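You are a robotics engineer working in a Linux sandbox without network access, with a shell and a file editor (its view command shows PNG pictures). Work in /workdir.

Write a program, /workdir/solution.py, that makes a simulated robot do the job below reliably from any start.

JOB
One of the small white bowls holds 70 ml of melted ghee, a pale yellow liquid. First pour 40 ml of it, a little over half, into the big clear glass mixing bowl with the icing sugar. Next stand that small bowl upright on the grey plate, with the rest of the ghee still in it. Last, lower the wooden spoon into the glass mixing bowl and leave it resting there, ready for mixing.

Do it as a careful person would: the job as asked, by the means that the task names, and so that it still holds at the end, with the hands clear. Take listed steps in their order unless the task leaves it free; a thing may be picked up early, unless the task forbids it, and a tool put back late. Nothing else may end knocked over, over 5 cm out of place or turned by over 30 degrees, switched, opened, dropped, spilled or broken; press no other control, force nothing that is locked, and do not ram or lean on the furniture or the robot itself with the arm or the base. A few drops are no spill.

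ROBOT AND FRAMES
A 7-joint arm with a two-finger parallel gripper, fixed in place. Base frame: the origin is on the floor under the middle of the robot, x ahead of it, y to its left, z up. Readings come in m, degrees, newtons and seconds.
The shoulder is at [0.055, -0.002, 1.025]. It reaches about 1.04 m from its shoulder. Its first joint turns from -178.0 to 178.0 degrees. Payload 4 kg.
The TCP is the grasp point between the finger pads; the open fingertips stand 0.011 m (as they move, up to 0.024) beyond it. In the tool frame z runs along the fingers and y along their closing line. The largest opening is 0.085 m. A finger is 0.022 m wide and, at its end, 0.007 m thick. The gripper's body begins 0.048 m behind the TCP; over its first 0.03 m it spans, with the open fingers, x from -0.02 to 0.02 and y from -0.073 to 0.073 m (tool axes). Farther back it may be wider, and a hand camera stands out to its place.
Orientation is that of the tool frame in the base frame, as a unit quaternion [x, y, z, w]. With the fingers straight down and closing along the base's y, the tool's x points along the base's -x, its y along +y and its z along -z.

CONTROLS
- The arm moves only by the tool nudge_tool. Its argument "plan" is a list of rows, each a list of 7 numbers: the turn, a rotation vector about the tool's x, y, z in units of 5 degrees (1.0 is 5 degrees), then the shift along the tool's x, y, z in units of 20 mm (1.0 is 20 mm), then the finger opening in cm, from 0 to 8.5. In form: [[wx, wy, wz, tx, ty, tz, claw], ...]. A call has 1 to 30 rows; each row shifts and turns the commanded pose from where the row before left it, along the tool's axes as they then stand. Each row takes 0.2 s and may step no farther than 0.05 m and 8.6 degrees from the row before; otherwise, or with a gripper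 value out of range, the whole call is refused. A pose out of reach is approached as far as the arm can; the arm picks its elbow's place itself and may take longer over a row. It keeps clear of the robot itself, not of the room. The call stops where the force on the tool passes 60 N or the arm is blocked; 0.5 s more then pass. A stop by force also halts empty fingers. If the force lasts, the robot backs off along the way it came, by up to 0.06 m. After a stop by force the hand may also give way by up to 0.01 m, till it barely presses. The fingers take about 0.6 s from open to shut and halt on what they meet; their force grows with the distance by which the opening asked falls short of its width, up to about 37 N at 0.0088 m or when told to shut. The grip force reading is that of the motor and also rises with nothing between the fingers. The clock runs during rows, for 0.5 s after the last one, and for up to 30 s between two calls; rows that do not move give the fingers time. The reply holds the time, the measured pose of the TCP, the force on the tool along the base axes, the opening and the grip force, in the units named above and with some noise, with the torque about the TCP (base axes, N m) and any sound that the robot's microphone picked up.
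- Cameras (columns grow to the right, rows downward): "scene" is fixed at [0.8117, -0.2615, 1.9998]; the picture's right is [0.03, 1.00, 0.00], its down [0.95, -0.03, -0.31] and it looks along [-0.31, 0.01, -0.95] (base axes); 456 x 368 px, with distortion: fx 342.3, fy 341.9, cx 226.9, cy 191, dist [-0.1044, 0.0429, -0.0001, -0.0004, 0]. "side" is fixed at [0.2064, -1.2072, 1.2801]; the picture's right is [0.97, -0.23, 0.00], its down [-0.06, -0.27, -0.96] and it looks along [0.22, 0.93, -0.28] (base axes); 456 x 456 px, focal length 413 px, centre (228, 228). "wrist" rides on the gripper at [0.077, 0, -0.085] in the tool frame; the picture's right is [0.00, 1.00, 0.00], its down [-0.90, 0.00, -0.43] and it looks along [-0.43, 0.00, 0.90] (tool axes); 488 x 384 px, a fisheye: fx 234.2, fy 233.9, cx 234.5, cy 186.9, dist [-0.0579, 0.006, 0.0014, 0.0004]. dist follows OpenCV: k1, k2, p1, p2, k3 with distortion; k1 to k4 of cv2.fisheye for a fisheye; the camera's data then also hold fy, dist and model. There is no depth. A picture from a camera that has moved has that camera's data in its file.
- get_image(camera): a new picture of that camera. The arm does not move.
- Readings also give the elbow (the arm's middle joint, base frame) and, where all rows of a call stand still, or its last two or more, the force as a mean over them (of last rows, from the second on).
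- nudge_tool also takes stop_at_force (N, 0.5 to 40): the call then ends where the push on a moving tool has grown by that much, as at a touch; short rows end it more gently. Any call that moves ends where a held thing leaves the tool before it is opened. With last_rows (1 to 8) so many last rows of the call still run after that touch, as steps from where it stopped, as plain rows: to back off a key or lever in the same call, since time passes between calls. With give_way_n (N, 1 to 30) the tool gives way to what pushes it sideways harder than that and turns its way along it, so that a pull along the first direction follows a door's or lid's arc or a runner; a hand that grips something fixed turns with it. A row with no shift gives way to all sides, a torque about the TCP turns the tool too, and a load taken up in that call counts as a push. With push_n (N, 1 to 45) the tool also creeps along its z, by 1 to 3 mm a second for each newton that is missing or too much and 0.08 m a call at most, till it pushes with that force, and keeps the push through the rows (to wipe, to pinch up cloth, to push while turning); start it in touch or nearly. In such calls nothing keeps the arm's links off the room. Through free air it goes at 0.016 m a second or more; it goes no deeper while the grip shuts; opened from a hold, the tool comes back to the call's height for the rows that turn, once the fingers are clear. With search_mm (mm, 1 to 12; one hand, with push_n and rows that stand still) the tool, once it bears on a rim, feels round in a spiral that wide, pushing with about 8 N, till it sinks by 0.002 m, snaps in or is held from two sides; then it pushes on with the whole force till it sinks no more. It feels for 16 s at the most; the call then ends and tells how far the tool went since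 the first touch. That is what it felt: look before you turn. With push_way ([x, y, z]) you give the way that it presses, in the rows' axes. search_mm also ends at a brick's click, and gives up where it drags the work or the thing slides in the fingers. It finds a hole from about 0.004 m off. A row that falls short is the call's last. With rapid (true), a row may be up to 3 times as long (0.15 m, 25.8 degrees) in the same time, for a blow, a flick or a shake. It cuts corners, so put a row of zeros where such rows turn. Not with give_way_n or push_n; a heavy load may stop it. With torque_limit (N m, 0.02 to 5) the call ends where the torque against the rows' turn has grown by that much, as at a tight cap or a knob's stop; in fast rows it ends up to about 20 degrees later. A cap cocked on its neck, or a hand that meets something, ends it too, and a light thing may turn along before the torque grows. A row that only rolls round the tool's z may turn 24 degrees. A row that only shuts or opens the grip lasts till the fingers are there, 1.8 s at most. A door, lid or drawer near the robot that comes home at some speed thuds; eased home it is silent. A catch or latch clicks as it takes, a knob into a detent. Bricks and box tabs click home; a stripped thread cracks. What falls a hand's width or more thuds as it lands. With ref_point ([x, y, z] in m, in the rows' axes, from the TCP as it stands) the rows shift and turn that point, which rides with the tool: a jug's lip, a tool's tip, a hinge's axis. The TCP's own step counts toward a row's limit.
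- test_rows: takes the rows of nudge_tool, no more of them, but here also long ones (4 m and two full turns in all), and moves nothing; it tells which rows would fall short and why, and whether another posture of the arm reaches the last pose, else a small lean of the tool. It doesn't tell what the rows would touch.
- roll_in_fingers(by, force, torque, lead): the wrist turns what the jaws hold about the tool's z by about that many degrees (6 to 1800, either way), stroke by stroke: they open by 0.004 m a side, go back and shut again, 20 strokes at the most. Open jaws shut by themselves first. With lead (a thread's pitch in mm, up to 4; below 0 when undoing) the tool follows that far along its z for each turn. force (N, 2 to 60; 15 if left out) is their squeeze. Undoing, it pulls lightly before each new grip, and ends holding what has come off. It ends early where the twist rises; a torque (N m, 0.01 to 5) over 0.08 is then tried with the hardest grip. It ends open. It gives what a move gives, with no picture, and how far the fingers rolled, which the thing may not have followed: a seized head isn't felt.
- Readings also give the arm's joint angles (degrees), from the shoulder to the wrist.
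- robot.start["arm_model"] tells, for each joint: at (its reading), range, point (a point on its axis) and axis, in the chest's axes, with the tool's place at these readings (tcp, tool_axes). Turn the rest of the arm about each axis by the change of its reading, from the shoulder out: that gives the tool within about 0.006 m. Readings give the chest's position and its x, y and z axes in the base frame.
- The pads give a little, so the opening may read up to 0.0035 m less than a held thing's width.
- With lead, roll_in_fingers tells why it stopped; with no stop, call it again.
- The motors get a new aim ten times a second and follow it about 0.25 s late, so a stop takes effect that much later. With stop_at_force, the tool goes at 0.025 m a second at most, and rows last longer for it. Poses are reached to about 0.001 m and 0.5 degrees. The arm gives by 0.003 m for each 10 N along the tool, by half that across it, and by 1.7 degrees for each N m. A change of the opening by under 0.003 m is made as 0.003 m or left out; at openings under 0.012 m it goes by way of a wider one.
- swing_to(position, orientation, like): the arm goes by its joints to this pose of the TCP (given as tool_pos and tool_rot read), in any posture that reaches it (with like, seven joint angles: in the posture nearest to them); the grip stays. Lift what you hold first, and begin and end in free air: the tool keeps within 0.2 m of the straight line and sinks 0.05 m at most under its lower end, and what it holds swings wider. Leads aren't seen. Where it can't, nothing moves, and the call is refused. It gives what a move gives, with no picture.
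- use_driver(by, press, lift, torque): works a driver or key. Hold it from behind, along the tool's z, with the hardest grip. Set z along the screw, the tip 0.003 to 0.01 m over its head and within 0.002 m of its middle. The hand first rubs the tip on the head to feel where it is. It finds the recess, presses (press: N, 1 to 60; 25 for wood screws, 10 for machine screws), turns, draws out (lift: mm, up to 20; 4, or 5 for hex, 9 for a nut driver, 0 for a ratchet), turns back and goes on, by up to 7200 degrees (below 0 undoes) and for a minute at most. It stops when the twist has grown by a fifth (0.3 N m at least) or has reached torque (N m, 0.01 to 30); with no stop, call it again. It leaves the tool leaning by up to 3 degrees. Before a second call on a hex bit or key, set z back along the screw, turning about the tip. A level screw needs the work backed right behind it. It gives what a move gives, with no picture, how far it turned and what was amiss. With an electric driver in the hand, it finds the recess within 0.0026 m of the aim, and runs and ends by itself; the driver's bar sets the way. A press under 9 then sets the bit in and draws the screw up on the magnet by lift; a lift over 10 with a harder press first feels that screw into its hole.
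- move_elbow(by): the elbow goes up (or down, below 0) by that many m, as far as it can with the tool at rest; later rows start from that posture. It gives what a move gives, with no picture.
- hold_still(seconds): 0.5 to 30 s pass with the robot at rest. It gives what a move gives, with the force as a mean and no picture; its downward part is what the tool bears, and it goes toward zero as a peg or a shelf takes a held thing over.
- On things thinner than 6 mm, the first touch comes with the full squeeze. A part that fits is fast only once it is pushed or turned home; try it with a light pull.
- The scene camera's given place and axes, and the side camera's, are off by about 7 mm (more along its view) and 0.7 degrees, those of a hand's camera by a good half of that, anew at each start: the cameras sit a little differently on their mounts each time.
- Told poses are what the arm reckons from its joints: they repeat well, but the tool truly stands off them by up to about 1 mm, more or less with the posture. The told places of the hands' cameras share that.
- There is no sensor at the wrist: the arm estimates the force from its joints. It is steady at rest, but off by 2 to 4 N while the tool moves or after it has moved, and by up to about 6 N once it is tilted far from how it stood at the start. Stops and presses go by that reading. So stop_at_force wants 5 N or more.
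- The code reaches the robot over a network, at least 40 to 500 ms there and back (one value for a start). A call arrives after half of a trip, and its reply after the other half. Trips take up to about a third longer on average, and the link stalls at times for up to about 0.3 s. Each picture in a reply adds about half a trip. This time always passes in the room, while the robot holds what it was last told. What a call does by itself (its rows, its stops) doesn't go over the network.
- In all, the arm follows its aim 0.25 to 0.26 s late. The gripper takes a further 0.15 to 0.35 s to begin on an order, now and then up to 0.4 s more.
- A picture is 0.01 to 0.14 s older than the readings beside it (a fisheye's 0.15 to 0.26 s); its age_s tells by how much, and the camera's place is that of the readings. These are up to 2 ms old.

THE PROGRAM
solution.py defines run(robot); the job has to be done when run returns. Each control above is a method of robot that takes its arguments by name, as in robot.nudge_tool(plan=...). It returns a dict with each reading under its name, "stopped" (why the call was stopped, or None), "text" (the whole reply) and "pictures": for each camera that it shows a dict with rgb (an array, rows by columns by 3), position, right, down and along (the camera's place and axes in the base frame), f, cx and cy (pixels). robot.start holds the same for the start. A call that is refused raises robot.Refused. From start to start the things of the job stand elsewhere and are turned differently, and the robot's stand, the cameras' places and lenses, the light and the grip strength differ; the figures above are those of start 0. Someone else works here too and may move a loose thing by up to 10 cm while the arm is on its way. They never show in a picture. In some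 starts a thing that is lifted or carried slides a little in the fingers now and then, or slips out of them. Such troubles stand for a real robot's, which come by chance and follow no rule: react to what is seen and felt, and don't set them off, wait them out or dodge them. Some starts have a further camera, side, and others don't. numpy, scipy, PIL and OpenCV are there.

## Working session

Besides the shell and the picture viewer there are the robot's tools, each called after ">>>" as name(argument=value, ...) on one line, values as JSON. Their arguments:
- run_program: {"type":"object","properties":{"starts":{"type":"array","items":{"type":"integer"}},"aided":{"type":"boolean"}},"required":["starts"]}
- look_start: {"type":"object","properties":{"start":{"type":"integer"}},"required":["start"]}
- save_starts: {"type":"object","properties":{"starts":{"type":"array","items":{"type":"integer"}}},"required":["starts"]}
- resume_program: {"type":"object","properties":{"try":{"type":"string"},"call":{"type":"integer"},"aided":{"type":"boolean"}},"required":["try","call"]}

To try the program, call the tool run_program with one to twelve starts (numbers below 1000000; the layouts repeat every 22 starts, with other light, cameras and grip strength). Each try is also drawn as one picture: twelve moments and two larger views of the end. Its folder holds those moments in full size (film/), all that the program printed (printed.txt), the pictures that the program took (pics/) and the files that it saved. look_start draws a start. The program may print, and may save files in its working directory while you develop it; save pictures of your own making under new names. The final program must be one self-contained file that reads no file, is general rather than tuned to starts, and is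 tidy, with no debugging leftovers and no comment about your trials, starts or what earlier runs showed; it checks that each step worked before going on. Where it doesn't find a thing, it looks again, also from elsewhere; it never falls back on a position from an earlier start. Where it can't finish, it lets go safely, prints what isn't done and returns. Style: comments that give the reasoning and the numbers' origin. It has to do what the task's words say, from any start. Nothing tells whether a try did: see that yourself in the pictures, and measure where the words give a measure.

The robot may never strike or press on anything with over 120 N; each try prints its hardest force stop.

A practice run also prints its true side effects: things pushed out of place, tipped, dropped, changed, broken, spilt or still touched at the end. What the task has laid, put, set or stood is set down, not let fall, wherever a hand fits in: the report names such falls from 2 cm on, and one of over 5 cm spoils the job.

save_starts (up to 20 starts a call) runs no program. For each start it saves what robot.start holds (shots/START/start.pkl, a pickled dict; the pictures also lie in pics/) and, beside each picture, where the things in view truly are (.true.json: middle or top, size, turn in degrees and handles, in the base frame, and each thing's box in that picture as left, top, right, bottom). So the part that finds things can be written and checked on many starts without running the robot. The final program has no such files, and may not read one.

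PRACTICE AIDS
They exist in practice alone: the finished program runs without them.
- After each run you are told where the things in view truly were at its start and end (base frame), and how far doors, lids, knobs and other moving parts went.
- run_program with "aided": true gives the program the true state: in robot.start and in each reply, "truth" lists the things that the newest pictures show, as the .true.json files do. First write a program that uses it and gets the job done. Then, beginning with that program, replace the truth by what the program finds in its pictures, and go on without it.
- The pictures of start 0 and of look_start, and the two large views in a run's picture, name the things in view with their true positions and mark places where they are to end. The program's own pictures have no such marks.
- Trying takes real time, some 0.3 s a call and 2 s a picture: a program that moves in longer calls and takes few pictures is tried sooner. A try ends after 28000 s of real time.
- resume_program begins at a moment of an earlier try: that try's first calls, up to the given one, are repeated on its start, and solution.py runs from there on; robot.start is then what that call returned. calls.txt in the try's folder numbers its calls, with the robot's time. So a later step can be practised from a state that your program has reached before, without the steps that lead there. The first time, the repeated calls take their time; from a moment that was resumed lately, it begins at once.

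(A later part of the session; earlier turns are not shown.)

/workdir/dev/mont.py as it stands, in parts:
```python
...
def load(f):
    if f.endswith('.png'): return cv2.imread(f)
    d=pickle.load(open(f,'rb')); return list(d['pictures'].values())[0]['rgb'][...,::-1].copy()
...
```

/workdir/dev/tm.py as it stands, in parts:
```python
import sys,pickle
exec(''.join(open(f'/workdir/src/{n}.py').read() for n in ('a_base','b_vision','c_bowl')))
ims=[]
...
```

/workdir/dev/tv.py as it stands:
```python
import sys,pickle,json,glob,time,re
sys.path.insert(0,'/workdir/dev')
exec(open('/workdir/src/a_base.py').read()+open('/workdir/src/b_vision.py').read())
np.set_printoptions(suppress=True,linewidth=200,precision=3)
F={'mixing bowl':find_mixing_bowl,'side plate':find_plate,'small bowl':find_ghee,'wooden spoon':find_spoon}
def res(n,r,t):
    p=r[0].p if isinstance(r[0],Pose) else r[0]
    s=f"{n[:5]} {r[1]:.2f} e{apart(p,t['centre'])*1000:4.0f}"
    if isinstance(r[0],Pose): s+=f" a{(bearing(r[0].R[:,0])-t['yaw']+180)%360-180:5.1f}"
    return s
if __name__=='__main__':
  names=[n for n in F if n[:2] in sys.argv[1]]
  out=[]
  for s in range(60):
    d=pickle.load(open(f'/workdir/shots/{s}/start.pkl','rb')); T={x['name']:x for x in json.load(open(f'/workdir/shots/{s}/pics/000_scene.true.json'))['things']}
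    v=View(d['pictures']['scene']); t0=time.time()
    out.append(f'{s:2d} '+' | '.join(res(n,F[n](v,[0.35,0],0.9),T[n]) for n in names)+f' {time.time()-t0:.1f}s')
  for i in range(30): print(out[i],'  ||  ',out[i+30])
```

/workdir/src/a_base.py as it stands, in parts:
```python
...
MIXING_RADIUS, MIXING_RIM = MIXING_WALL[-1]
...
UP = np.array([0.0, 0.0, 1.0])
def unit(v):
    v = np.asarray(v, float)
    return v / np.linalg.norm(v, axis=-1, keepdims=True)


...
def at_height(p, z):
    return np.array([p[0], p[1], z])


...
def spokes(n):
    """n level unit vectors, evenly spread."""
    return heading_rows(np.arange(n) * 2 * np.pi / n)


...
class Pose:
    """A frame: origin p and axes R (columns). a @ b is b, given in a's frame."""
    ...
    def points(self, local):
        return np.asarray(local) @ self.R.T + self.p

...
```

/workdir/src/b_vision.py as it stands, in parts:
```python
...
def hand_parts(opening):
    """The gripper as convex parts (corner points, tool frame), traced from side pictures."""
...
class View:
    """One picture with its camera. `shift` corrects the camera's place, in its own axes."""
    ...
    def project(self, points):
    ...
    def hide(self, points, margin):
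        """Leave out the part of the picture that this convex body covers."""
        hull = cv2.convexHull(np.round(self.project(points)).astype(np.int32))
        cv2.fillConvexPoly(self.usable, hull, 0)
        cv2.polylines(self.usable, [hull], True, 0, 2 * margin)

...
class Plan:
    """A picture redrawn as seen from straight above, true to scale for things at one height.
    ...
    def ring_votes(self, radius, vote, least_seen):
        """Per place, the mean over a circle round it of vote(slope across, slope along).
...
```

View /workdir/view/a.png

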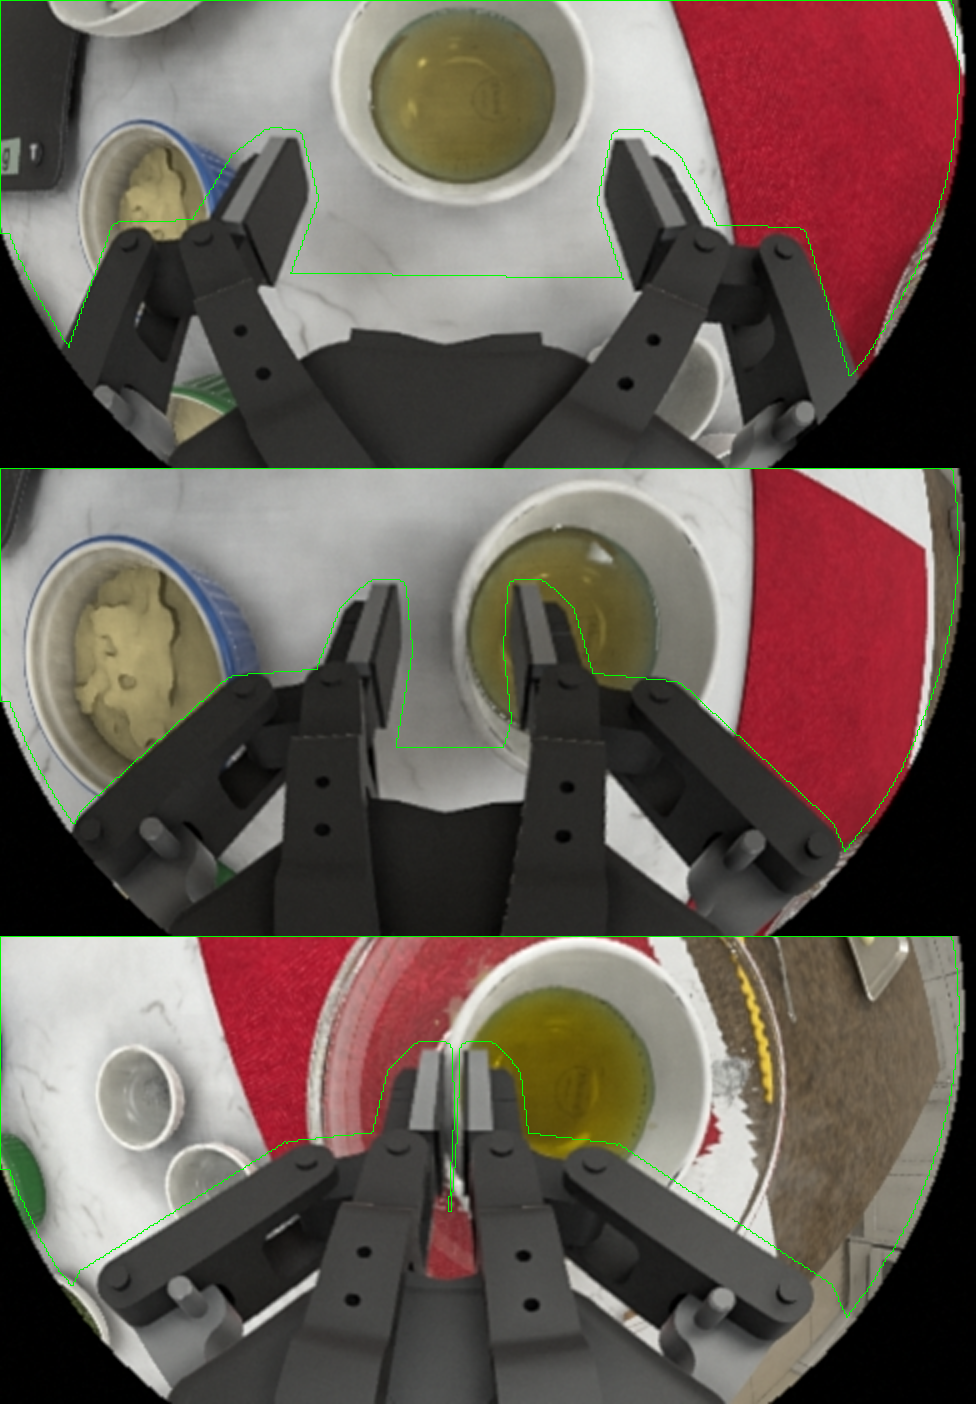

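```bash
cd /workdir; export OMP_NUM_THREADS=1 OPENBLAS_NUM_THREADS=1; (time python3 dev/tv.py mi,wo) > /tmp/tv1.txt 2>&1 &
cat > dev/tw.py <<'EOF'
import sys; sys.path.insert(0,'/workdir/dev')
from tv import *
def truth(rep):
    t=rep['truth']
    if isinstance(t,dict): t=t.get('things',t)
    return {x['name']:x for x in t}
for f in sys.argv[1:]:
    d=pickle.load(open(f,'rb')); v=View(d['pictures']['wrist']); T=truth(d); tool=Pose(d['p'],d['R'])
    n=f.split('/')[-1]; w=0.032 if 'open' in n else 0.085 if re.match(r'[cwvbms]\d',n) else 0.006
    for part in hand_parts(w): v.hide(tool.points(part),4)
    print(f[-26:].ljust(26),' | '.join(res(n,F[n](v,np.array(T[n]['centre'])+[0.03,-0.04,0],0.2),T[n]) for n in F if n in T))
EOF
python3 dev/tw.py runs/008_*/v[01].pkl runs/008_*/held.pkl runs/007_start11/pre?.pkl runs/004_start0/[mw]?.pkl runs/006_start0/s[0-2].pkl; wait; cat /tmp/tv1.txt
```

```text
runs/008_start1/v0.pkl     mixin 0.96 e   7 | side  0.07 e 263 | small 0.97 e   6 | woode 0.25 e  23 a-173.9
runs/008_start1/v1.pkl     mixin 0.93 e  47 | side  0.01 e 318 | small 0.97 e   4 | woode 0.10 e 303 a101.0
runs/008_start11/v0.pkl    mixin 0.94 e  11 | side  0.04 e 318 | small 0.96 e   7 | woode 0.19 e 438 a 53.3
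runs/008_start11/v1.pkl    mixin 0.63 e 354 | side  0.00 e 401 | small 0.93 e   4 | woode 0.01 e 326 a-176.2
runs/008_start16/v0.pkl    mixin 0.98 e  10 | side  0.07 e 264 | small 0.95 e   8 | woode 0.19 e 294 a-82.0
runs/008_start16/v1.pkl    mixin 0.84 e  11 | side  0.09 e 409 | small 0.98 e   1 | woode 0.13 e 365 a 27.3
runs/008_start2/v0.pkl     mixin 0.94 e   4 | side  0.09 e 355 | small 0.95 e  10 | woode 0.19 e 328 a-60.5
runs/008_start2/v1.pkl     mixin 0.48 e 290 | side  0.01 e 330 | small 0.96 e   7 | woode 0.01 e 411 a-76.2
runs/008_start21/v0.pkl    mixin 0.89 e   7 | side  0.00 e 348 | small 0.96 e   5 | woode 0.15 e 216 a116.5
runs/008_start21/v1.pkl    mixin 0.43 e  88 | side  -0.00 e 433 | small 0.97 e   3 | woode 0.02 e 371 a-135.9
runs/008_start9/v0.pkl     mixin 0.94 e  11 | side  0.03 e 354 | small 0.97 e   4 | woode 0.30 e  35 a-177.9
runs/008_start9/v1.pkl     mixin 0.91 e  20 | side  0.00 e 433 | small 0.98 e   7 | woode 0.09 e 330 a-160.1
runs/008_start1/held.pkl   mixin 0.87 e   8 | side  0.00 e 323 | small 0.45 e  53 | woode 0.20 e 272 a 17.0
runs/008_start11/held.pkl  mixin 0.57 e 288 | side  0.07 e 268 | small 0.54 e  49 | woode 0.06 e 418 a144.3
runs/008_start16/held.pkl  mixin 0.94 e   7 | side  0.02 e 311 | small 0.46 e  56 | woode 0.14 e 313 a-82.4
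runs/008_start2/held.pkl   mixin 0.99 e   4 | side  0.02 e 395 | small 0.51 e  41 | woode 0.21 e 373 a-54.6
runs/008_start21/held.pkl  mixin 0.92 e  10 | side  0.19 e 284 | small 0.44 e  56 | woode 0.13 e 299 a113.5
runs/008_start9/held.pkl   mixin 0.94 e  15 | side  0.01 e 334 | small 0.46 e  59 | woode 0.16 e 265 a 92.6
runs/007_start11/pre1.pkl  mixin 0.62 e 327 | side  0.12 e 260 | small 0.53 e  52 | woode 0.16 e 435 a 62.7
runs/007_start11/pre2.pkl  mixin 0.62 e 327 | side  0.11 e 281 | small 0.52 e  44 | woode 0.17 e 433 a 62.1
runs/007_start11/pre3.pkl  mixin 0.63 e 320 | side  0.10 e 260 | small 0.37 e  71 | woode 0.16 e 435 a 61.9
runs/007_start11/pre4.pkl  mixin 0.60 e 328 | side  0.12 e 281 | small 0.61 e  72 | woode 0.15 e 418 a-139.9
runs/004_start0/m0.pkl     mixin 0.87 e   7 | side  0.10 e 400 | small 0.85 e   5 | woode 0.22 e  14 a -6.2
runs/004_start0/m1.pkl     mixin 0.97 e   2 | side  0.13 e 413 | small 0.57 e  11 | woode 0.34 e   7 a -1.5
runs/004_start0/w0.pkl     mixin 0.97 e   6 | side  0.99 e  12 | small 0.94 e   1 | woode 0.64 e   9 a -1.4
runs/006_start0/s0.pkl     mixin 0.86 e  20 | side  0.16 e 440 | small 0.00 e 317 | woode 0.64 e   3 a -0.3
runs/006_start0/s1.pkl     mixin 0.39 e 244 | side  0.20 e 437 | small 0.00 e 364 | woode 0.64 e   4 a  0.0
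runs/006_start0/s2.pkl     mixin 0.16 e 187 | side  0.01 e 399 | small 0.00 e 364 | woode 0.59 e   4 a -0.1
 0 mixin 0.89 e  24 | woode 0.62 e  30 a -1.4 1.7s   ||   30 mixin 0.98 e  23 | woode 0.61 e  24 a  0.5 1.7s
 1 mixin 0.96 e  21 | woode 0.76 e  19 a  0.6 1.7s   ||   31 mixin 0.96 e   8 | woode 0.72 e  12 a  0.0 1.6s
 2 mixin 0.96 e  13 | woode 0.68 e  16 a -0.3 1.6s   ||   32 mixin 0.95 e   6 | woode 0.51 e  10 a -1.0 1.7s
 3 mixin 0.98 e   8 | woode 0.36 e  15 a -0.7 1.6s   ||   33 mixin 0.95 e   5 | woode 0.72 e   5 a -0.0 1.7s
 4 mixin 0.75 e   7 | woode 0.71 e   6 a -0.2 1.7s   ||   34 mixin 1.00 e   7 | woode 0.71 e   6 a  0.3 1.6s
 5 mixin 0.75 e   4 | woode 0.57 e   5 a -0.0 1.6s   ||   35 mixin 1.00 e  17 | woode 0.64 e  15 a  0.0 1.7s
 6 mixin 1.00 e  10 | woode 0.68 e   8 a -0.1 1.8s   ||   36 mixin 0.97 e  27 | woode 0.69 e  33 a  0.5 1.7s
 7 mixin 0.77 e  18 | woode 0.56 e  18 a  0.5 1.7s   ||   37 mixin 0.96 e  21 | woode 0.57 e  14 a  0.1 1.7s
 8 mixin 1.00 e  22 | woode 0.60 e  17 a -0.4 1.8s   ||   38 mixin 1.00 e  30 | woode 0.49 e  12 a  0.5 1.8s
 9 mixin 0.99 e  24 | woode 0.71 e  25 a -0.5 1.6s   ||   39 mixin 0.98 e  18 | woode 0.67 e  14 a  1.4 1.8s
10 mixin 0.93 e  21 | woode 0.55 e  28 a -1.0 1.6s   ||   40 mixin 0.99 e  24 | woode 0.77 e  18 a  1.1 1.8s
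11 mixin 0.96 e  24 | woode 0.75 e  11 a  0.6 1.6s   ||   41 mixin 0.97 e  19 | woode 0.51 e  27 a -1.0 1.8s
12 mixin 0.97 e  11 | woode 0.63 e   3 a  0.1 1.5s   ||   42 mixin 0.76 e  24 | woode 0.72 e  21 a  0.5 1.7s
13 mixin 1.00 e  12 | woode 0.64 e   7 a  0.8 1.6s   ||   43 mixin 0.95 e  26 | woode 0.63 e  21 a -0.3 1.8s
14 mixin 0.99 e   5 | woode 0.67 e   5 a  1.2 1.5s   ||   44 mixin 0.92 e  17 | woode 0.56 e  18 a -0.7 1.6s
15 mixin 0.98 e  19 | woode 0.59 e   9 a  1.0 1.6s   ||   45 mixin 0.99 e  13 | woode 0.71 e  10 a -0.5 1.7s
16 mixin 0.97 e  10 | woode 0.60 e   9 a -0.2 1.7s   ||   46 mixin 0.99 e   5 | woode 0.74 e   9 a -0.2 1.7s
17 mixin 0.98 e  17 | woode 0.68 e  20 a  0.5 1.6s   ||   47 mixin 0.98 e  20 | woode 0.26 e  11 a  0.8 1.7s
18 mixin 0.99 e   6 | woode 0.75 e   7 a  0.8 1.7s   ||   48 mixin 0.81 e   4 | woode 0.59 e  11 a -0.6 1.7s
19 mixin 0.98 e  17 | woode 0.51 e  19 a -0.3 1.7s   ||   49 mixin 0.77 e   4 | woode 0.59 e   7 a  0.1 1.7s
20 mixin 0.79 e   8 | woode 0.71 e   3 a  0.5 1.6s   ||   50 mixin 0.99 e  11 | woode 0.62 e  19 a -0.1 1.7s
21 mixin 0.96 e   5 | woode 0.62 e   2 a -0.5 1.7s   ||   51 mixin 0.86 e   9 | woode 0.48 e   3 a -0.1 1.7s
22 mixin 0.92 e  12 | woode 0.61 e  12 a -0.4 1.6s   ||   52 mixin 0.99 e   8 | woode 0.63 e   2 a -0.0 1.6s
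23 mixin 1.00 e   8 | woode 0.80 e  11 a  0.3 1.7s   ||   53 mixin 0.96 e  21 | woode 0.70 e  17 a  0.2 1.6s
24 mixin 0.96 e   7 | woode 0.70 e   7 a -0.5 1.6s   ||   54 mixin 0.96 e  24 | woode 0.69 e   9 a -1.0 1.6s
25 mixin 0.98 e  13 | woode 0.73 e  11 a  0.3 1.7s   ||   55 mixin 0.99 e   4 | woode 0.69 e  11 a  0.3 1.7s
26 mixin 0.83 e  22 | woode 0.69 e  13 a -0.0 1.7s   ||   56 mixin 0.98 e  22 | woode 0.69 e   7 a  1.0 1.7s
27 mixin 0.66 e  14 | woode 0.37 e  22 a  1.3 1.7s   ||   57 mixin 1.00 e  10 | woode 0.61 e  15 a  0.0 1.8s
28 mixin 0.95 e   7 | woode 0.66 e  10 a -0.0 1.6s   ||   58 mixin 0.99 e   9 | woode 0.68 e   7 a  1.2 1.8s
29 mixin 0.97 e   9 | woode 0.59 e  14 a -1.5 1.7s   ||   59 mixin 0.96 e   9 | woode 0.63 e  20 a  0.8 1.7s

real	1m41.144s
user	1m40.946s
sys	0m3.422s
```

```bash
cd /workdir; cat > dev/ts.py <<'EOF'
import sys; sys.path.insert(0,'/workdir/dev')
from tv import *
def truth(rep):
    t=rep['truth']
    if isinstance(t,dict): t=t.get('things',t)
    return {x['name']:x for x in t}
rows=[]
for f in sys.argv[1:]:
    d=pickle.load(open(f,'rb')); v=View(d['pictures']['wrist']); T=truth(d); tool=Pose(d['p'],d['R'])
    n=f.split('/')[-1]; w=0.032 if 'open' in n else 0.085 if re.match(r'[cwvbms]\d',n) else 0.006
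    for part in hand_parts(w): v.hide(tool.points(part),4)
    if w<0.01: v.hide(np.array(T['small bowl']['centre'])+UP*0.028+0.05*spokes(24),8)
    plan=Plan(v,MIXING_RIM,T['mixing bowl']['centre'],0.34,0.004)
    def streak(across, along):
        crossing = np.abs(across).max(axis=2) - 2 * np.abs(along).max(axis=2)
        return cv2.dilate(np.clip(crossing / 0.04, 0, 1), np.ones((2, 2), np.uint8))
    s=plan.ring_votes(MIXING_RADIUS, streak, 0.4)
    def line(across, along):
        crossing = np.abs(across).max(axis=2) - 3 * np.abs(along).max(axis=2)
        return np.clip(crossing / 0.03-0.3, 0, 1)
    s2=plan.ring_votes(MIXING_RADIUS, line, 0.4)
    print(f,s.max(),s[80:91,80:91].max(),s2.max(),s2[80:91,80:91].max())
    a=np.clip(plan.rgb*200*plan.seen[...,None],0,255).astype(np.uint8)[...,::-1]
    rows.append(cv2.resize(np.vstack([a]+[cv2.applyColorMap((np.clip(x,0,1)*255).astype(np.uint8),2) for x in (s,s2)]),None,fx=2,fy=2))
cv2.imwrite('/workdir/view/a.png',np.hstack(rows))
EOF
python3 dev/ts.py runs/007_start11/pre1.pkl runs/007_start11/post2.pkl runs/008_start11/held.pkl runs/008_start11/v1.pkl runs/008_start1/v0.pkl
```

```text
runs/007_start11/pre1.pkl 0.96077275 0.96077275 0.7765479 0.7765479
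runs/007_start11/post2.pkl 0.97088635 0.97088635 0.77858275 0.77858275
runs/008_start11/held.pkl 0.8764666 0.8764666 0.6376833 0.6376833
runs/008_start11/v1.pkl 0.5964832 0.0 0.3378445 0.0
runs/008_start1/v0.pkl 0.95726746 0.95726746 0.7875321 0.7875321
```

View /workdir/view/a.png

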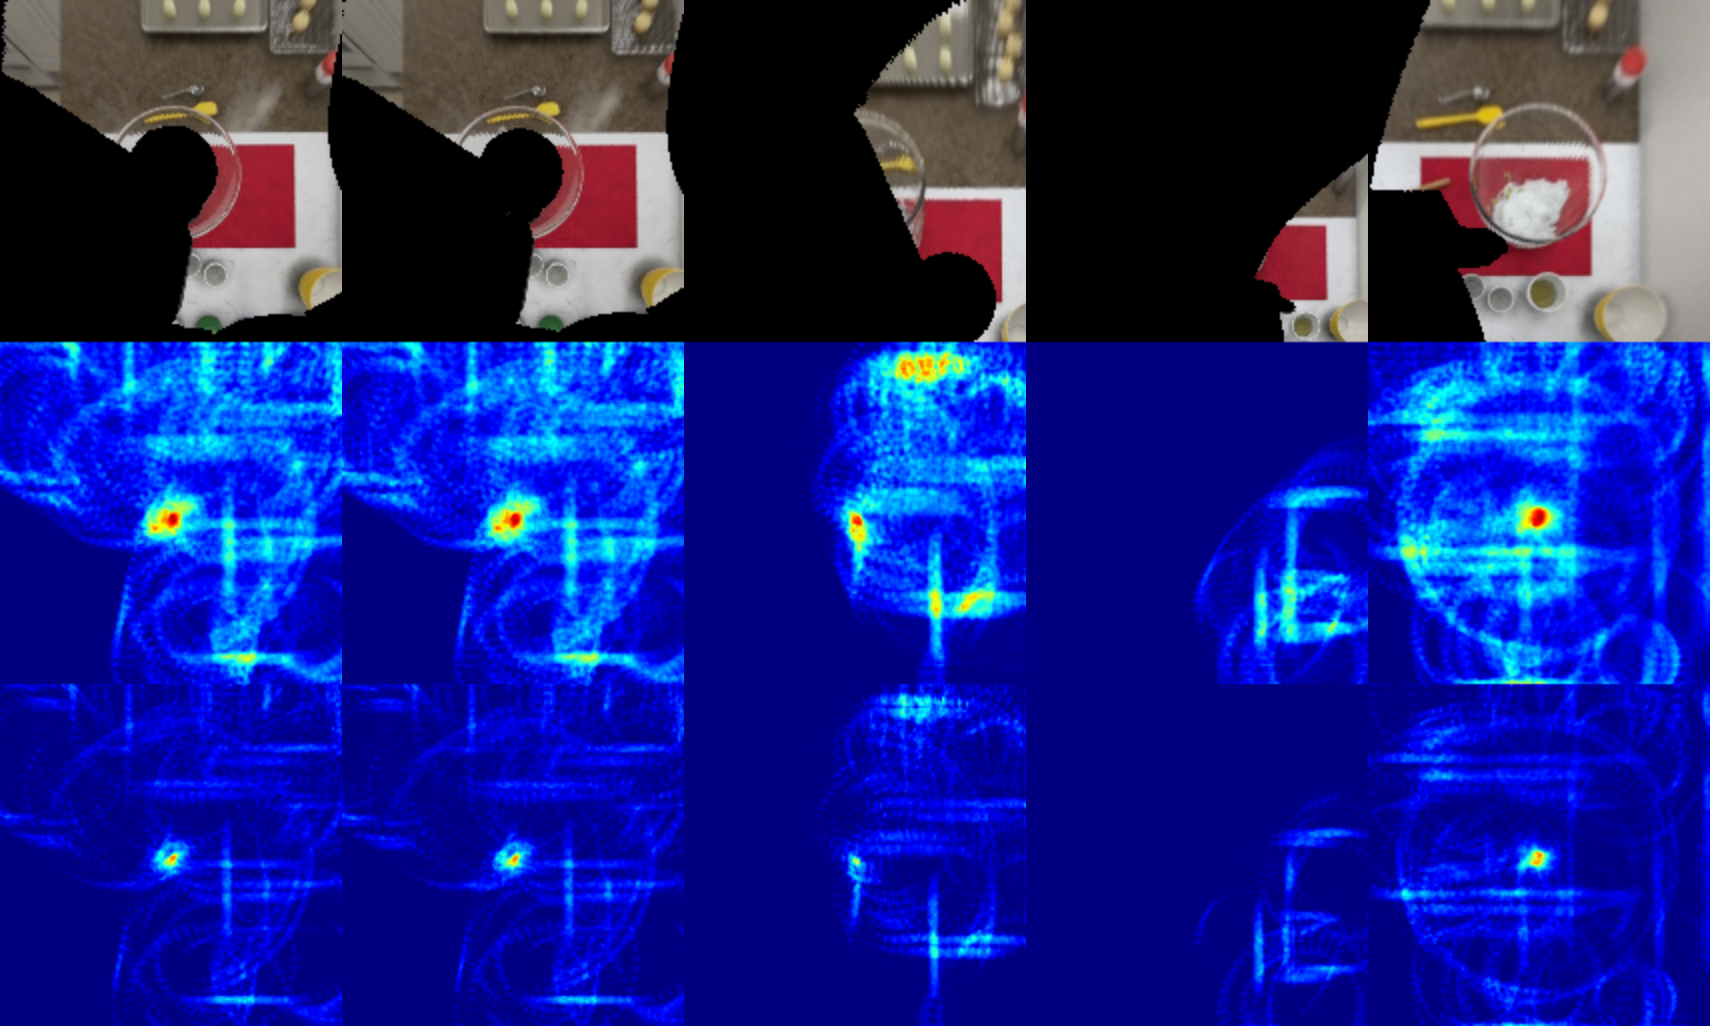

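```bash
cd /workdir; cat dev/e3.py; cat runs/008_start9/log.txt runs/008_start16/log.txt; python3 - <<'EOF'
import pickle,json,numpy as np
np.set_printoptions(suppress=True,linewidth=200,precision=4)
for s in range(22):
    d=pickle.load(open(f'shots/{s}/start.pkl','rb')); T={x['name']:x for x in json.load(open(f'shots/{s}/pics/000_scene.true.json'))['things']}
    o=''
    for n in T:
        c=np.array(T[n]['centre'][:2])-[.06,0]; o+=f" {n[:5]} r{np.hypot(*c):.2f} az{np.degrees(np.arctan2(c[1],c[0])):5.0f}"
    print(s,d['chest position'],np.round(d['tool_pos'],2),o,'yaw',T['wooden spoon']['yaw'])
m=d['arm_model']
for k in m: print(k,np.array(m[k]) if not isinstance(m[k],str) else m[k])
print(d.keys())
EOF
```

```text
def run(robot):
    a=Arm(robot); k=Kin(robot.start)
    T=truth(robot.start)
    s=T['wooden spoon']; c=np.array(s['centre']); h=rot(Z,s['yaw'])@[1,0,0]
    g=np.radians(30); z=-Z*np.cos(g)+h*np.sin(g); R=frame(z,h)
    grip=c-h*0.04; grip[2]=0.866
    tip=0.024*np.cos(g)+0.011*np.sin(g)
    p=grip-z*0.016; p[2]=0.86+0.0015+tip
    swing(a,k,p+Z*0.22,R); T=truth(a.snap('s0'))
    a.claw=4; a.go(p+Z*0.06,R); T=truth(a.snap('s1')); print(T['wooden spoon'])
    a.go(p+Z*0.02,R); a.go(p,R,step=0.01,stop_at_force=6); a.snap('s2'); a.grip(0,1)
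    S=frame(Z,h); Rts=a.R.T@S; pts=a.R.T@(c-a.p)
    a.go(p+Z*0.25,R,step=0.03); T=truth(a.snap('s3')); print(T['wooden spoon'])
    m=np.array(T['mixing bowl']['centre']) if 'mixing bowl' in T else np.array(truth(robot.start)['mixing bowl']['centre'])
    u=radial(m); pit=28
    S=frame(Z,u)@rot([0,1,0],pit)
    rim=np.array([m[0],m[1],0.977+0.008])-u*0.135
    cc=rim+S[:,0]*(0.19-0.15)
    R=S@Rts.T; p=cc-R@pts
    swing(a,k,p+Z*0.15,R); print(truth(a.snap('s4'))['wooden spoon'])
    a.go(p+Z*0.06,R)
    for dz in (0.045,0.03,0.015,0.0,-0.01):
        rep=a.go(p+Z*dz,R,step=0.01,stop_at_force=5); print(dz,truth(a.snap(f'd{dz}'))['wooden spoon'],(cc+Z*dz).round(3))
        if rep['stopped']: break
    a.snap('side','side')
    a.grip(3,4); print(truth(a.snap('s5'))['wooden spoon'])
    a.go(a.p-a.R[:,2]*0.05); a.go(a.p+Z*0.1); print(truth(a.snap('s6'))['wooden spoon']); a.snap('side2','side')
open 33 13 t=16.1 [-17.  38.  37.] tilt 0 w 0.0324 0.0 
shut t=17.7 [-18.  37.  37.] tilt 2 w 0.0065 43.5 
up t=19.1 [-18.  37.  37.] tilt 1 w 0.0065 43.2 
top t=21.6 [-18.  37.  37.] tilt 1 w 0.0065 42.8 
out t=25.0 [-17.  36.  38.] tilt 1 w 0.0065 43.5 
in t=28.1 [-17.  37.  37.] tilt 1 w 0.0065 43.7 
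out t=31.2 [-18.  37.  37.] tilt 1 w 0.0065 43.5 
in t=34.3 [-18.  37.  37.] tilt 1 w 0.0065 43.0 
out t=37.4 [-16.  37.  40.] tilt 5 w 0.006 43.4 
in t=40.5 [-14.  37.  42.] tilt 8 w 0.0056 42.3 
low t=42.5 [-14.  38.  42.] tilt 8 w 0.0056 42.3 
down t=45.4 [-14.  37.  41.] tilt 8 w 0.0056 42.5 stopped in row 9: the force on the tool changed by as much a
open 22 13 t=51.2 [-9. 38. 40.] tilt 0 w 0.0319 0.2 
shut t=52.5 [-10.  37.  40.] tilt 1 w 0.0065 43.0 
up t=53.9 [-10.  37.  40.] tilt 1 w 0.0065 43.3 
top t=56.4 [-10.  37.  39.] tilt 1 w 0.0065 43.2 
out t=59.5 [-10.  37.  40.] tilt 1 w 0.0065 43.3 
in t=62.8 [-10.  37.  40.] tilt 1 w 0.0065 43.4 
out t=65.9 [-10.  37.  40.] tilt 0 w 0.0065 43.3 
in t=69.1 [-10.  38.  39.] tilt 1 w 0.0065 42.8 
out t=72.2 [-11.  36.  41.] tilt 1 w 0.0065 43.1 
in t=75.5 [-10.  38.  40.] tilt 1 w 0.0065 43.3 
low t=77.4 [-10.  37.  40.] tilt 1 w 0.006 42.8 
down t=80.3 [-10.  37.  40.] tilt 1 w 0.0065 43.2 
open 33 17 t=87.1 [-18.  36.  39.] tilt 0 w 0.0319 0.1 
shut t=89.2 [-17.  37.  36.] tilt 5 w 0.0065 43.3 
up t=91.3 [-17.  37.  39.] tilt 6 w 0.0065 43.3 
top t=93.8 [-17.  37.  39.] tilt 5 w 0.0065 43.4 
out t=96.9 [-17.  37.  39.] tilt 5 w 0.0065 43.4 
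in t=100.0 [-17.  37.  39.] tilt 6 w 0.0065 43.6 
out t=103.1 [-17.  37.  39.] tilt 5 w 0.0065 43.4 
in t=106.2 [-17.  37.  40.] tilt 5 w 0.0065 43.3 
out t=109.3 [-17.  37.  39.] tilt 5 w 0.0065 42.8 
in t=112.4 [-17.  37.  40.] tilt 6 w 0.006 42.6 
low t=114.3 [-16.  38.  40.] tilt 6 w 0.006 42.6 
down t=117.5 [-16.  37.  40.] tilt 6 w 0.006 42.6 stopped in row 9: the force on the tool changed by as much a
open 33 13 t=13.8 [-17.  39.  38.] tilt 0 w 0.0323 0.0 
shut t=15.1 [-16.  37.  38.] tilt 1 w 0.0067 20.4 
up t=16.7 [-16.  37.  38.] tilt 1 w 0.0067 20.2 
top t=19.0 [-16.  38.  38.] tilt 0 w 0.0067 20.6 
out t=22.3 [-17.  37.  38.] tilt 0 w 0.0067 21.1 
in t=25.4 [-17.  38.  41.] tilt 2 w 0.0064 21.1 
out t=28.4 [-17.  38.  40.] tilt 1 w 0.0064 21.0 
in t=31.5 [-17.  37.  41.] tilt 2 w 0.0064 21.0 
out t=34.5 [-17.  38.  45.] tilt 2 w 0.0061 20.7 
in t=37.6 [-18.  37.  46.] tilt 1 w 0.0058 20.2 
low t=39.5 [-18.  37.  47.] tilt 1 w 0.0058 19.4 
down t=42.1 [-18.  38.  45.] tilt 1 w 0.0058 19.7 stopped in row 9: the force on the tool changed by as much a
open 22 13 t=47.5 [-9. 38. 39.] tilt 0 w 0.032 0.0 
shut t=48.7 [-11.  38.  39.] tilt 1 w 0.0061 20.2 
up t=49.9 [-11.  37.  39.] tilt 1 w 0.0061 20.6 
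top t=52.2 [-10.  38.  42.] tilt 2 w 0.0058 19.6 
out t=55.2 [-11.  37.  41.] tilt 2 w 0.0058 20.1 
in t=58.2 [-11.  38.  41.] tilt 2 w 0.0058 20.4 
out t=61.4 [-11.  38.  41.] tilt 2 w 0.0058 19.9 
in t=64.3 [-10.  37.  41.] tilt 2 w 0.0058 20.2 
out t=67.3 [-9. 38. 42.] tilt 4 w 0.0051 19.5 
in t=70.3 [-10.  38.  43.] tilt 4 w 0.0051 19.7 
low t=72.1 [-9. 37. 42.] tilt 4 w 0.0051 19.5 
down t=74.6 [-9. 37. 42.] tilt 3 w 0.0051 19.5 stopped in row 9: the force on the tool changed by as much as w
open 33 17 t=80.0 [-17.  37.  39.] tilt 0 w 0.032 0.0 
shut t=81.4 [-17.  35.  37.] tilt 4 w 0.0064 21.0 
up t=82.8 [-17.  36.  36.] tilt 4 w 0.0064 21.2 
top t=85.2 [-17.  36.  37.] tilt 4 w 0.0064 21.2 
out t=88.1 [-15.  37.  40.] tilt 7 w 0.0058 19.4 
in t=91.1 [-15.  36.  41.] tilt 7 w 0.0058 20.1 
out t=94.1 [-14.  37.  40.] tilt 7 w 0.0058 19.6 
in t=97.2 [-15.  36.  41.] tilt 7 w 0.0058 19.7 
out t=100.1 [-10.  37.  47.] tilt 14 w 0.0045 18.9 
in t=103.1 [-10.  37.  47.] tilt 15 w 0.0045 18.8 
low t=104.9 [-11.  37.  47.] tilt 14 w 0.0045 18.3 
down t=107.6 [-11.  37.  46.] tilt 14 w 0.0045 18.8 stopped in row 9: the force on the tool changed by as much
0 [0.0001, -0.0001, 1.0248] [ 0.13 -0.35  1.18]  small r0.78 az  -11 mixin r0.66 az  -37 side  r0.24 az  -12 woode r0.54 az  -69 yaw -76.0
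1 [0.0, -0.0001, 1.0248] [ 0.37 -0.04  1.18]  small r0.78 az  -18 mixin r0.83 az  -35 side  r0.32 az  -39 woode r0.62 az  -56 dish  r0.49 az   -6 pestl r0.49 az   18 ramek r0.61 az   -4 pinch r0.61 az  -25 yaw 163.0
2 [-0.0002, -0.0001, 1.0249] [ 0.37 -0.07  1.22]  small r0.76 az  -13 mixin r0.78 az  -40 side  r0.30 az  -28 woode r0.58 az  -65 dish  r0.49 az   -6 pestl r0.49 az   18 yaw -138.0
3 [-0.0001, -0.0002, 1.0248] [0.37 0.05 1.19]  small r0.78 az   23 mixin r0.62 az    5 side  r0.32 az   54 woode r0.21 az    4 spatu r0.51 az  -21 pinch r0.58 az   30 place r0.61 az    8 yaw -15.0
4 [0.0, -0.0003, 1.0249] [ 0.37 -0.04  1.21]  small r0.81 az   17 mixin r0.79 az   -0 side  r0.52 az   63 woode r0.27 az   17 spatu r0.57 az  -24 yaw -24.0
5 [0.0001, -0.0001, 1.0248] [ 0.35 -0.13  1.18]  small r0.78 az   16 mixin r0.80 az   -9 side  r0.32 az   40 woode r0.40 az  -62 spatu r0.62 az  -33 yaw 76.0
6 [0.0001, -0.0001, 1.0249] [0.38 0.02 1.23]  small r0.80 az  -16 mixin r0.74 az  -37 side  r0.33 az  -25 woode r0.70 az  -73 pestl r0.49 az   18 dish  r0.49 az   -6 yaw 71.0
7 [-0.0001, 0.0001, 1.0247] [0.35 0.29 1.18]  small r0.78 az   30 mixin r0.75 az   13 side  r0.53 az   70 woode r0.28 az    2 pinch r0.64 az   38 flute r0.71 az   36 yaw -80.0
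8 [0.0, 0.0001, 1.0247] [0.37 0.27 1.19]  small r0.91 az   79 mixin r0.80 az   61 side  r0.35 az   74 woode r0.65 az   26 yaw -171.0
9 [0.0001, -0.0001, 1.0247] [ 0.37 -0.07  1.18]  small r0.76 az  -13 mixin r0.83 az  -33 side  r0.29 az  -34 woode r0.64 az  -57 dish  r0.49 az    0 pinch r0.59 az  -21 pestl r0.51 az   23 ramek r0.61 az    1 yaw 89.0
10 [-0.0001, -0.0001, 1.0249] [ 0.36 -0.1   1.18]  small r0.83 az   17 mixin r0.71 az   -8 side  r0.28 az   39 woode r0.26 az  -22 yaw -179.0
11 [-0.0002, -0.0001, 1.0247] [ 0.21 -0.31  1.18]  small r0.78 az   -9 mixin r0.68 az  -39 side  r0.30 az  -11 woode r0.43 az  -53 yaw 114.0
12 [0.0001, -0.0, 1.0249] [ 0.37 -0.04  1.23]  small r0.76 az  -13 mixin r0.88 az  -36 side  r0.33 az  -52 woode r0.59 az  -68 dish  r0.49 az   -6 pestl r0.49 az   18 yaw 55.0
13 [0.0001, -0.0001, 1.0248] [0.38 0.02 1.22]  small r0.81 az  -15 mixin r0.80 az  -33 side  r0.44 az  -53 woode r0.72 az  -73 dish  r0.49 az    0 pestl r0.51 az   23 yaw 90.0
14 [-0.0001, 0.0001, 1.0247] [ 0.21 -0.31  1.22]  small r0.83 az   -8 mixin r0.80 az  -32 side  r0.33 az   -4 woode r0.64 az  -60 yaw 87.0
15 [-0.0, -0.0001, 1.0249] [ 0.17 -0.33  1.18]  small r0.78 az  -18 mixin r0.88 az  -33 side  r0.39 az  -54 woode r0.76 az  -72 yaw 48.0
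16 [0.0001, -0.0001, 1.0247] [ 0.31 -0.22  1.22]  small r0.76 az  -20 mixin r0.75 az  -39 side  r0.34 az  -40 woode r0.69 az  -71 yaw -116.0
17 [-0.0, 0.0, 1.0247] [ 0.36 -0.28  1.18]  small r0.87 az  -17 mixin r0.88 az  -33 side  r0.35 az  -31 woode r0.71 az  -66 pinch r0.66 az  -23 yaw 95.0
18 [-0.0001, -0.0001, 1.0246] [0.31 0.22 1.22]  small r0.81 az   24 mixin r0.61 az    6 side  r0.41 az   56 woode r0.25 az   15 pinch r0.58 az   30 yaw 61.0
19 [-0.0002, 0.0002, 1.0247] [ 0.21 -0.31  1.22]  small r0.76 az   -9 mixin r0.82 az  -34 side  r0.24 az   -4 woode r0.65 az  -68 yaw -89.0
20 [-0.0001, -0.0, 1.0247] [-0.02 -0.38  1.18]  small r0.82 az  -71 mixin r0.80 az  -91 side  r0.45 az  -43 woode r0.24 az  -77 spatu r0.58 az -115 teasp r0.62 az -119 place r0.66 az  -88 yaw -153.0
21 [-0.0, 0.0001, 1.0246] [0.37 0.07 1.22]  small r0.75 az  -13 mixin r0.76 az  -39 side  r0.21 az   -5 woode r0.61 az  -66 dish  r0.49 az    0 pestl r0.51 az   23 yaw -134.0
at [122.75 -24.16  72.49  74.47  24.81 111.25 137.51]
range [[-175.  175.]
 [-126.  126.]
 [-175.  175.]
 [   2.  145.]
 [-175.  175.]
 [-117.  117.]
 [-175.  175.]]
point [[ 0.06    0.     -0.1284]
 [ 0.0645  0.0029  0.    ]
 [ 0.1165 -0.0661  0.1919]
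 [ 0.1584 -0.1349  0.3864]
 [ 0.2974 -0.0005  0.4645]
 [ 0.3703  0.0661  0.503 ]
 [ 0.3703  0.0662  0.3355]]
axis [[ 0.      0.      1.    ]
 [-0.8411 -0.541   0.    ]
 [-0.2214  0.3443 -0.9124]
 [-0.7237  0.5691  0.3904]
 [-0.689  -0.6273 -0.3629]
 [-0.673   0.7396 -0.0008]
 [-0.0009  0.0003  1.    ]]
slides [False False False False False False False]
tcp [0.3705 0.0661 0.1935]
tool_axes [[-1.      0.0033 -0.0009]
 [ 0.0033  1.     -0.0003]
 [ 0.0009 -0.0003 -1.    ]]
dict_keys(['stopped', 'text', 'time_s', 'tool_pos', 'tool_rot', 'ft_force', 'moment', 'width', 'grasp_force', 'joint angles', 'elbow', 'chest position', 'chest axes', 'pictures', 'arm_model'])
```

```bash
cd /workdir; python3 - <<'EOF'
import pickle,json,numpy as np,cv2
exec(''.join(open(f'/workdir/src/{n}.py').read() for n in ('a_base','b_vision')))
ims=[]
for s in range(22):
    d=pickle.load(open(f'shots/{s}/start.pkl','rb')); T={x['name']:x for x in json.load(open(f'shots/{s}/pics/000_scene.true.json'))['things']}
    v=View(d['pictures']['scene']); b=np.array(T['small bowl']['centre']); u=unit([b[0]-.06,b[1],0]); l=np.cross(UP,u)
    g=np.linspace(.2,-.2,300); P=at_height(b,.91)+g[:,None,None]*u+g[None,:,None]*l
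    px=v.project(P).astype(np.float32); im=cv2.remap(v.rgb.astype(np.uint8),px[...,0],px[...,1],cv2.INTER_CUBIC)[...,::-1].copy()
    cv2.putText(im,str(s),(3,14),0,0.5,(0,255,0),1); ims.append(im)
ims+=[ims[0]*0]*2
cv2.imwrite('view/a.png',np.vstack([np.hstack(ims[i:i+6]) for i in range(0,24,6)]))
EOF
```

```text
(no output)
```

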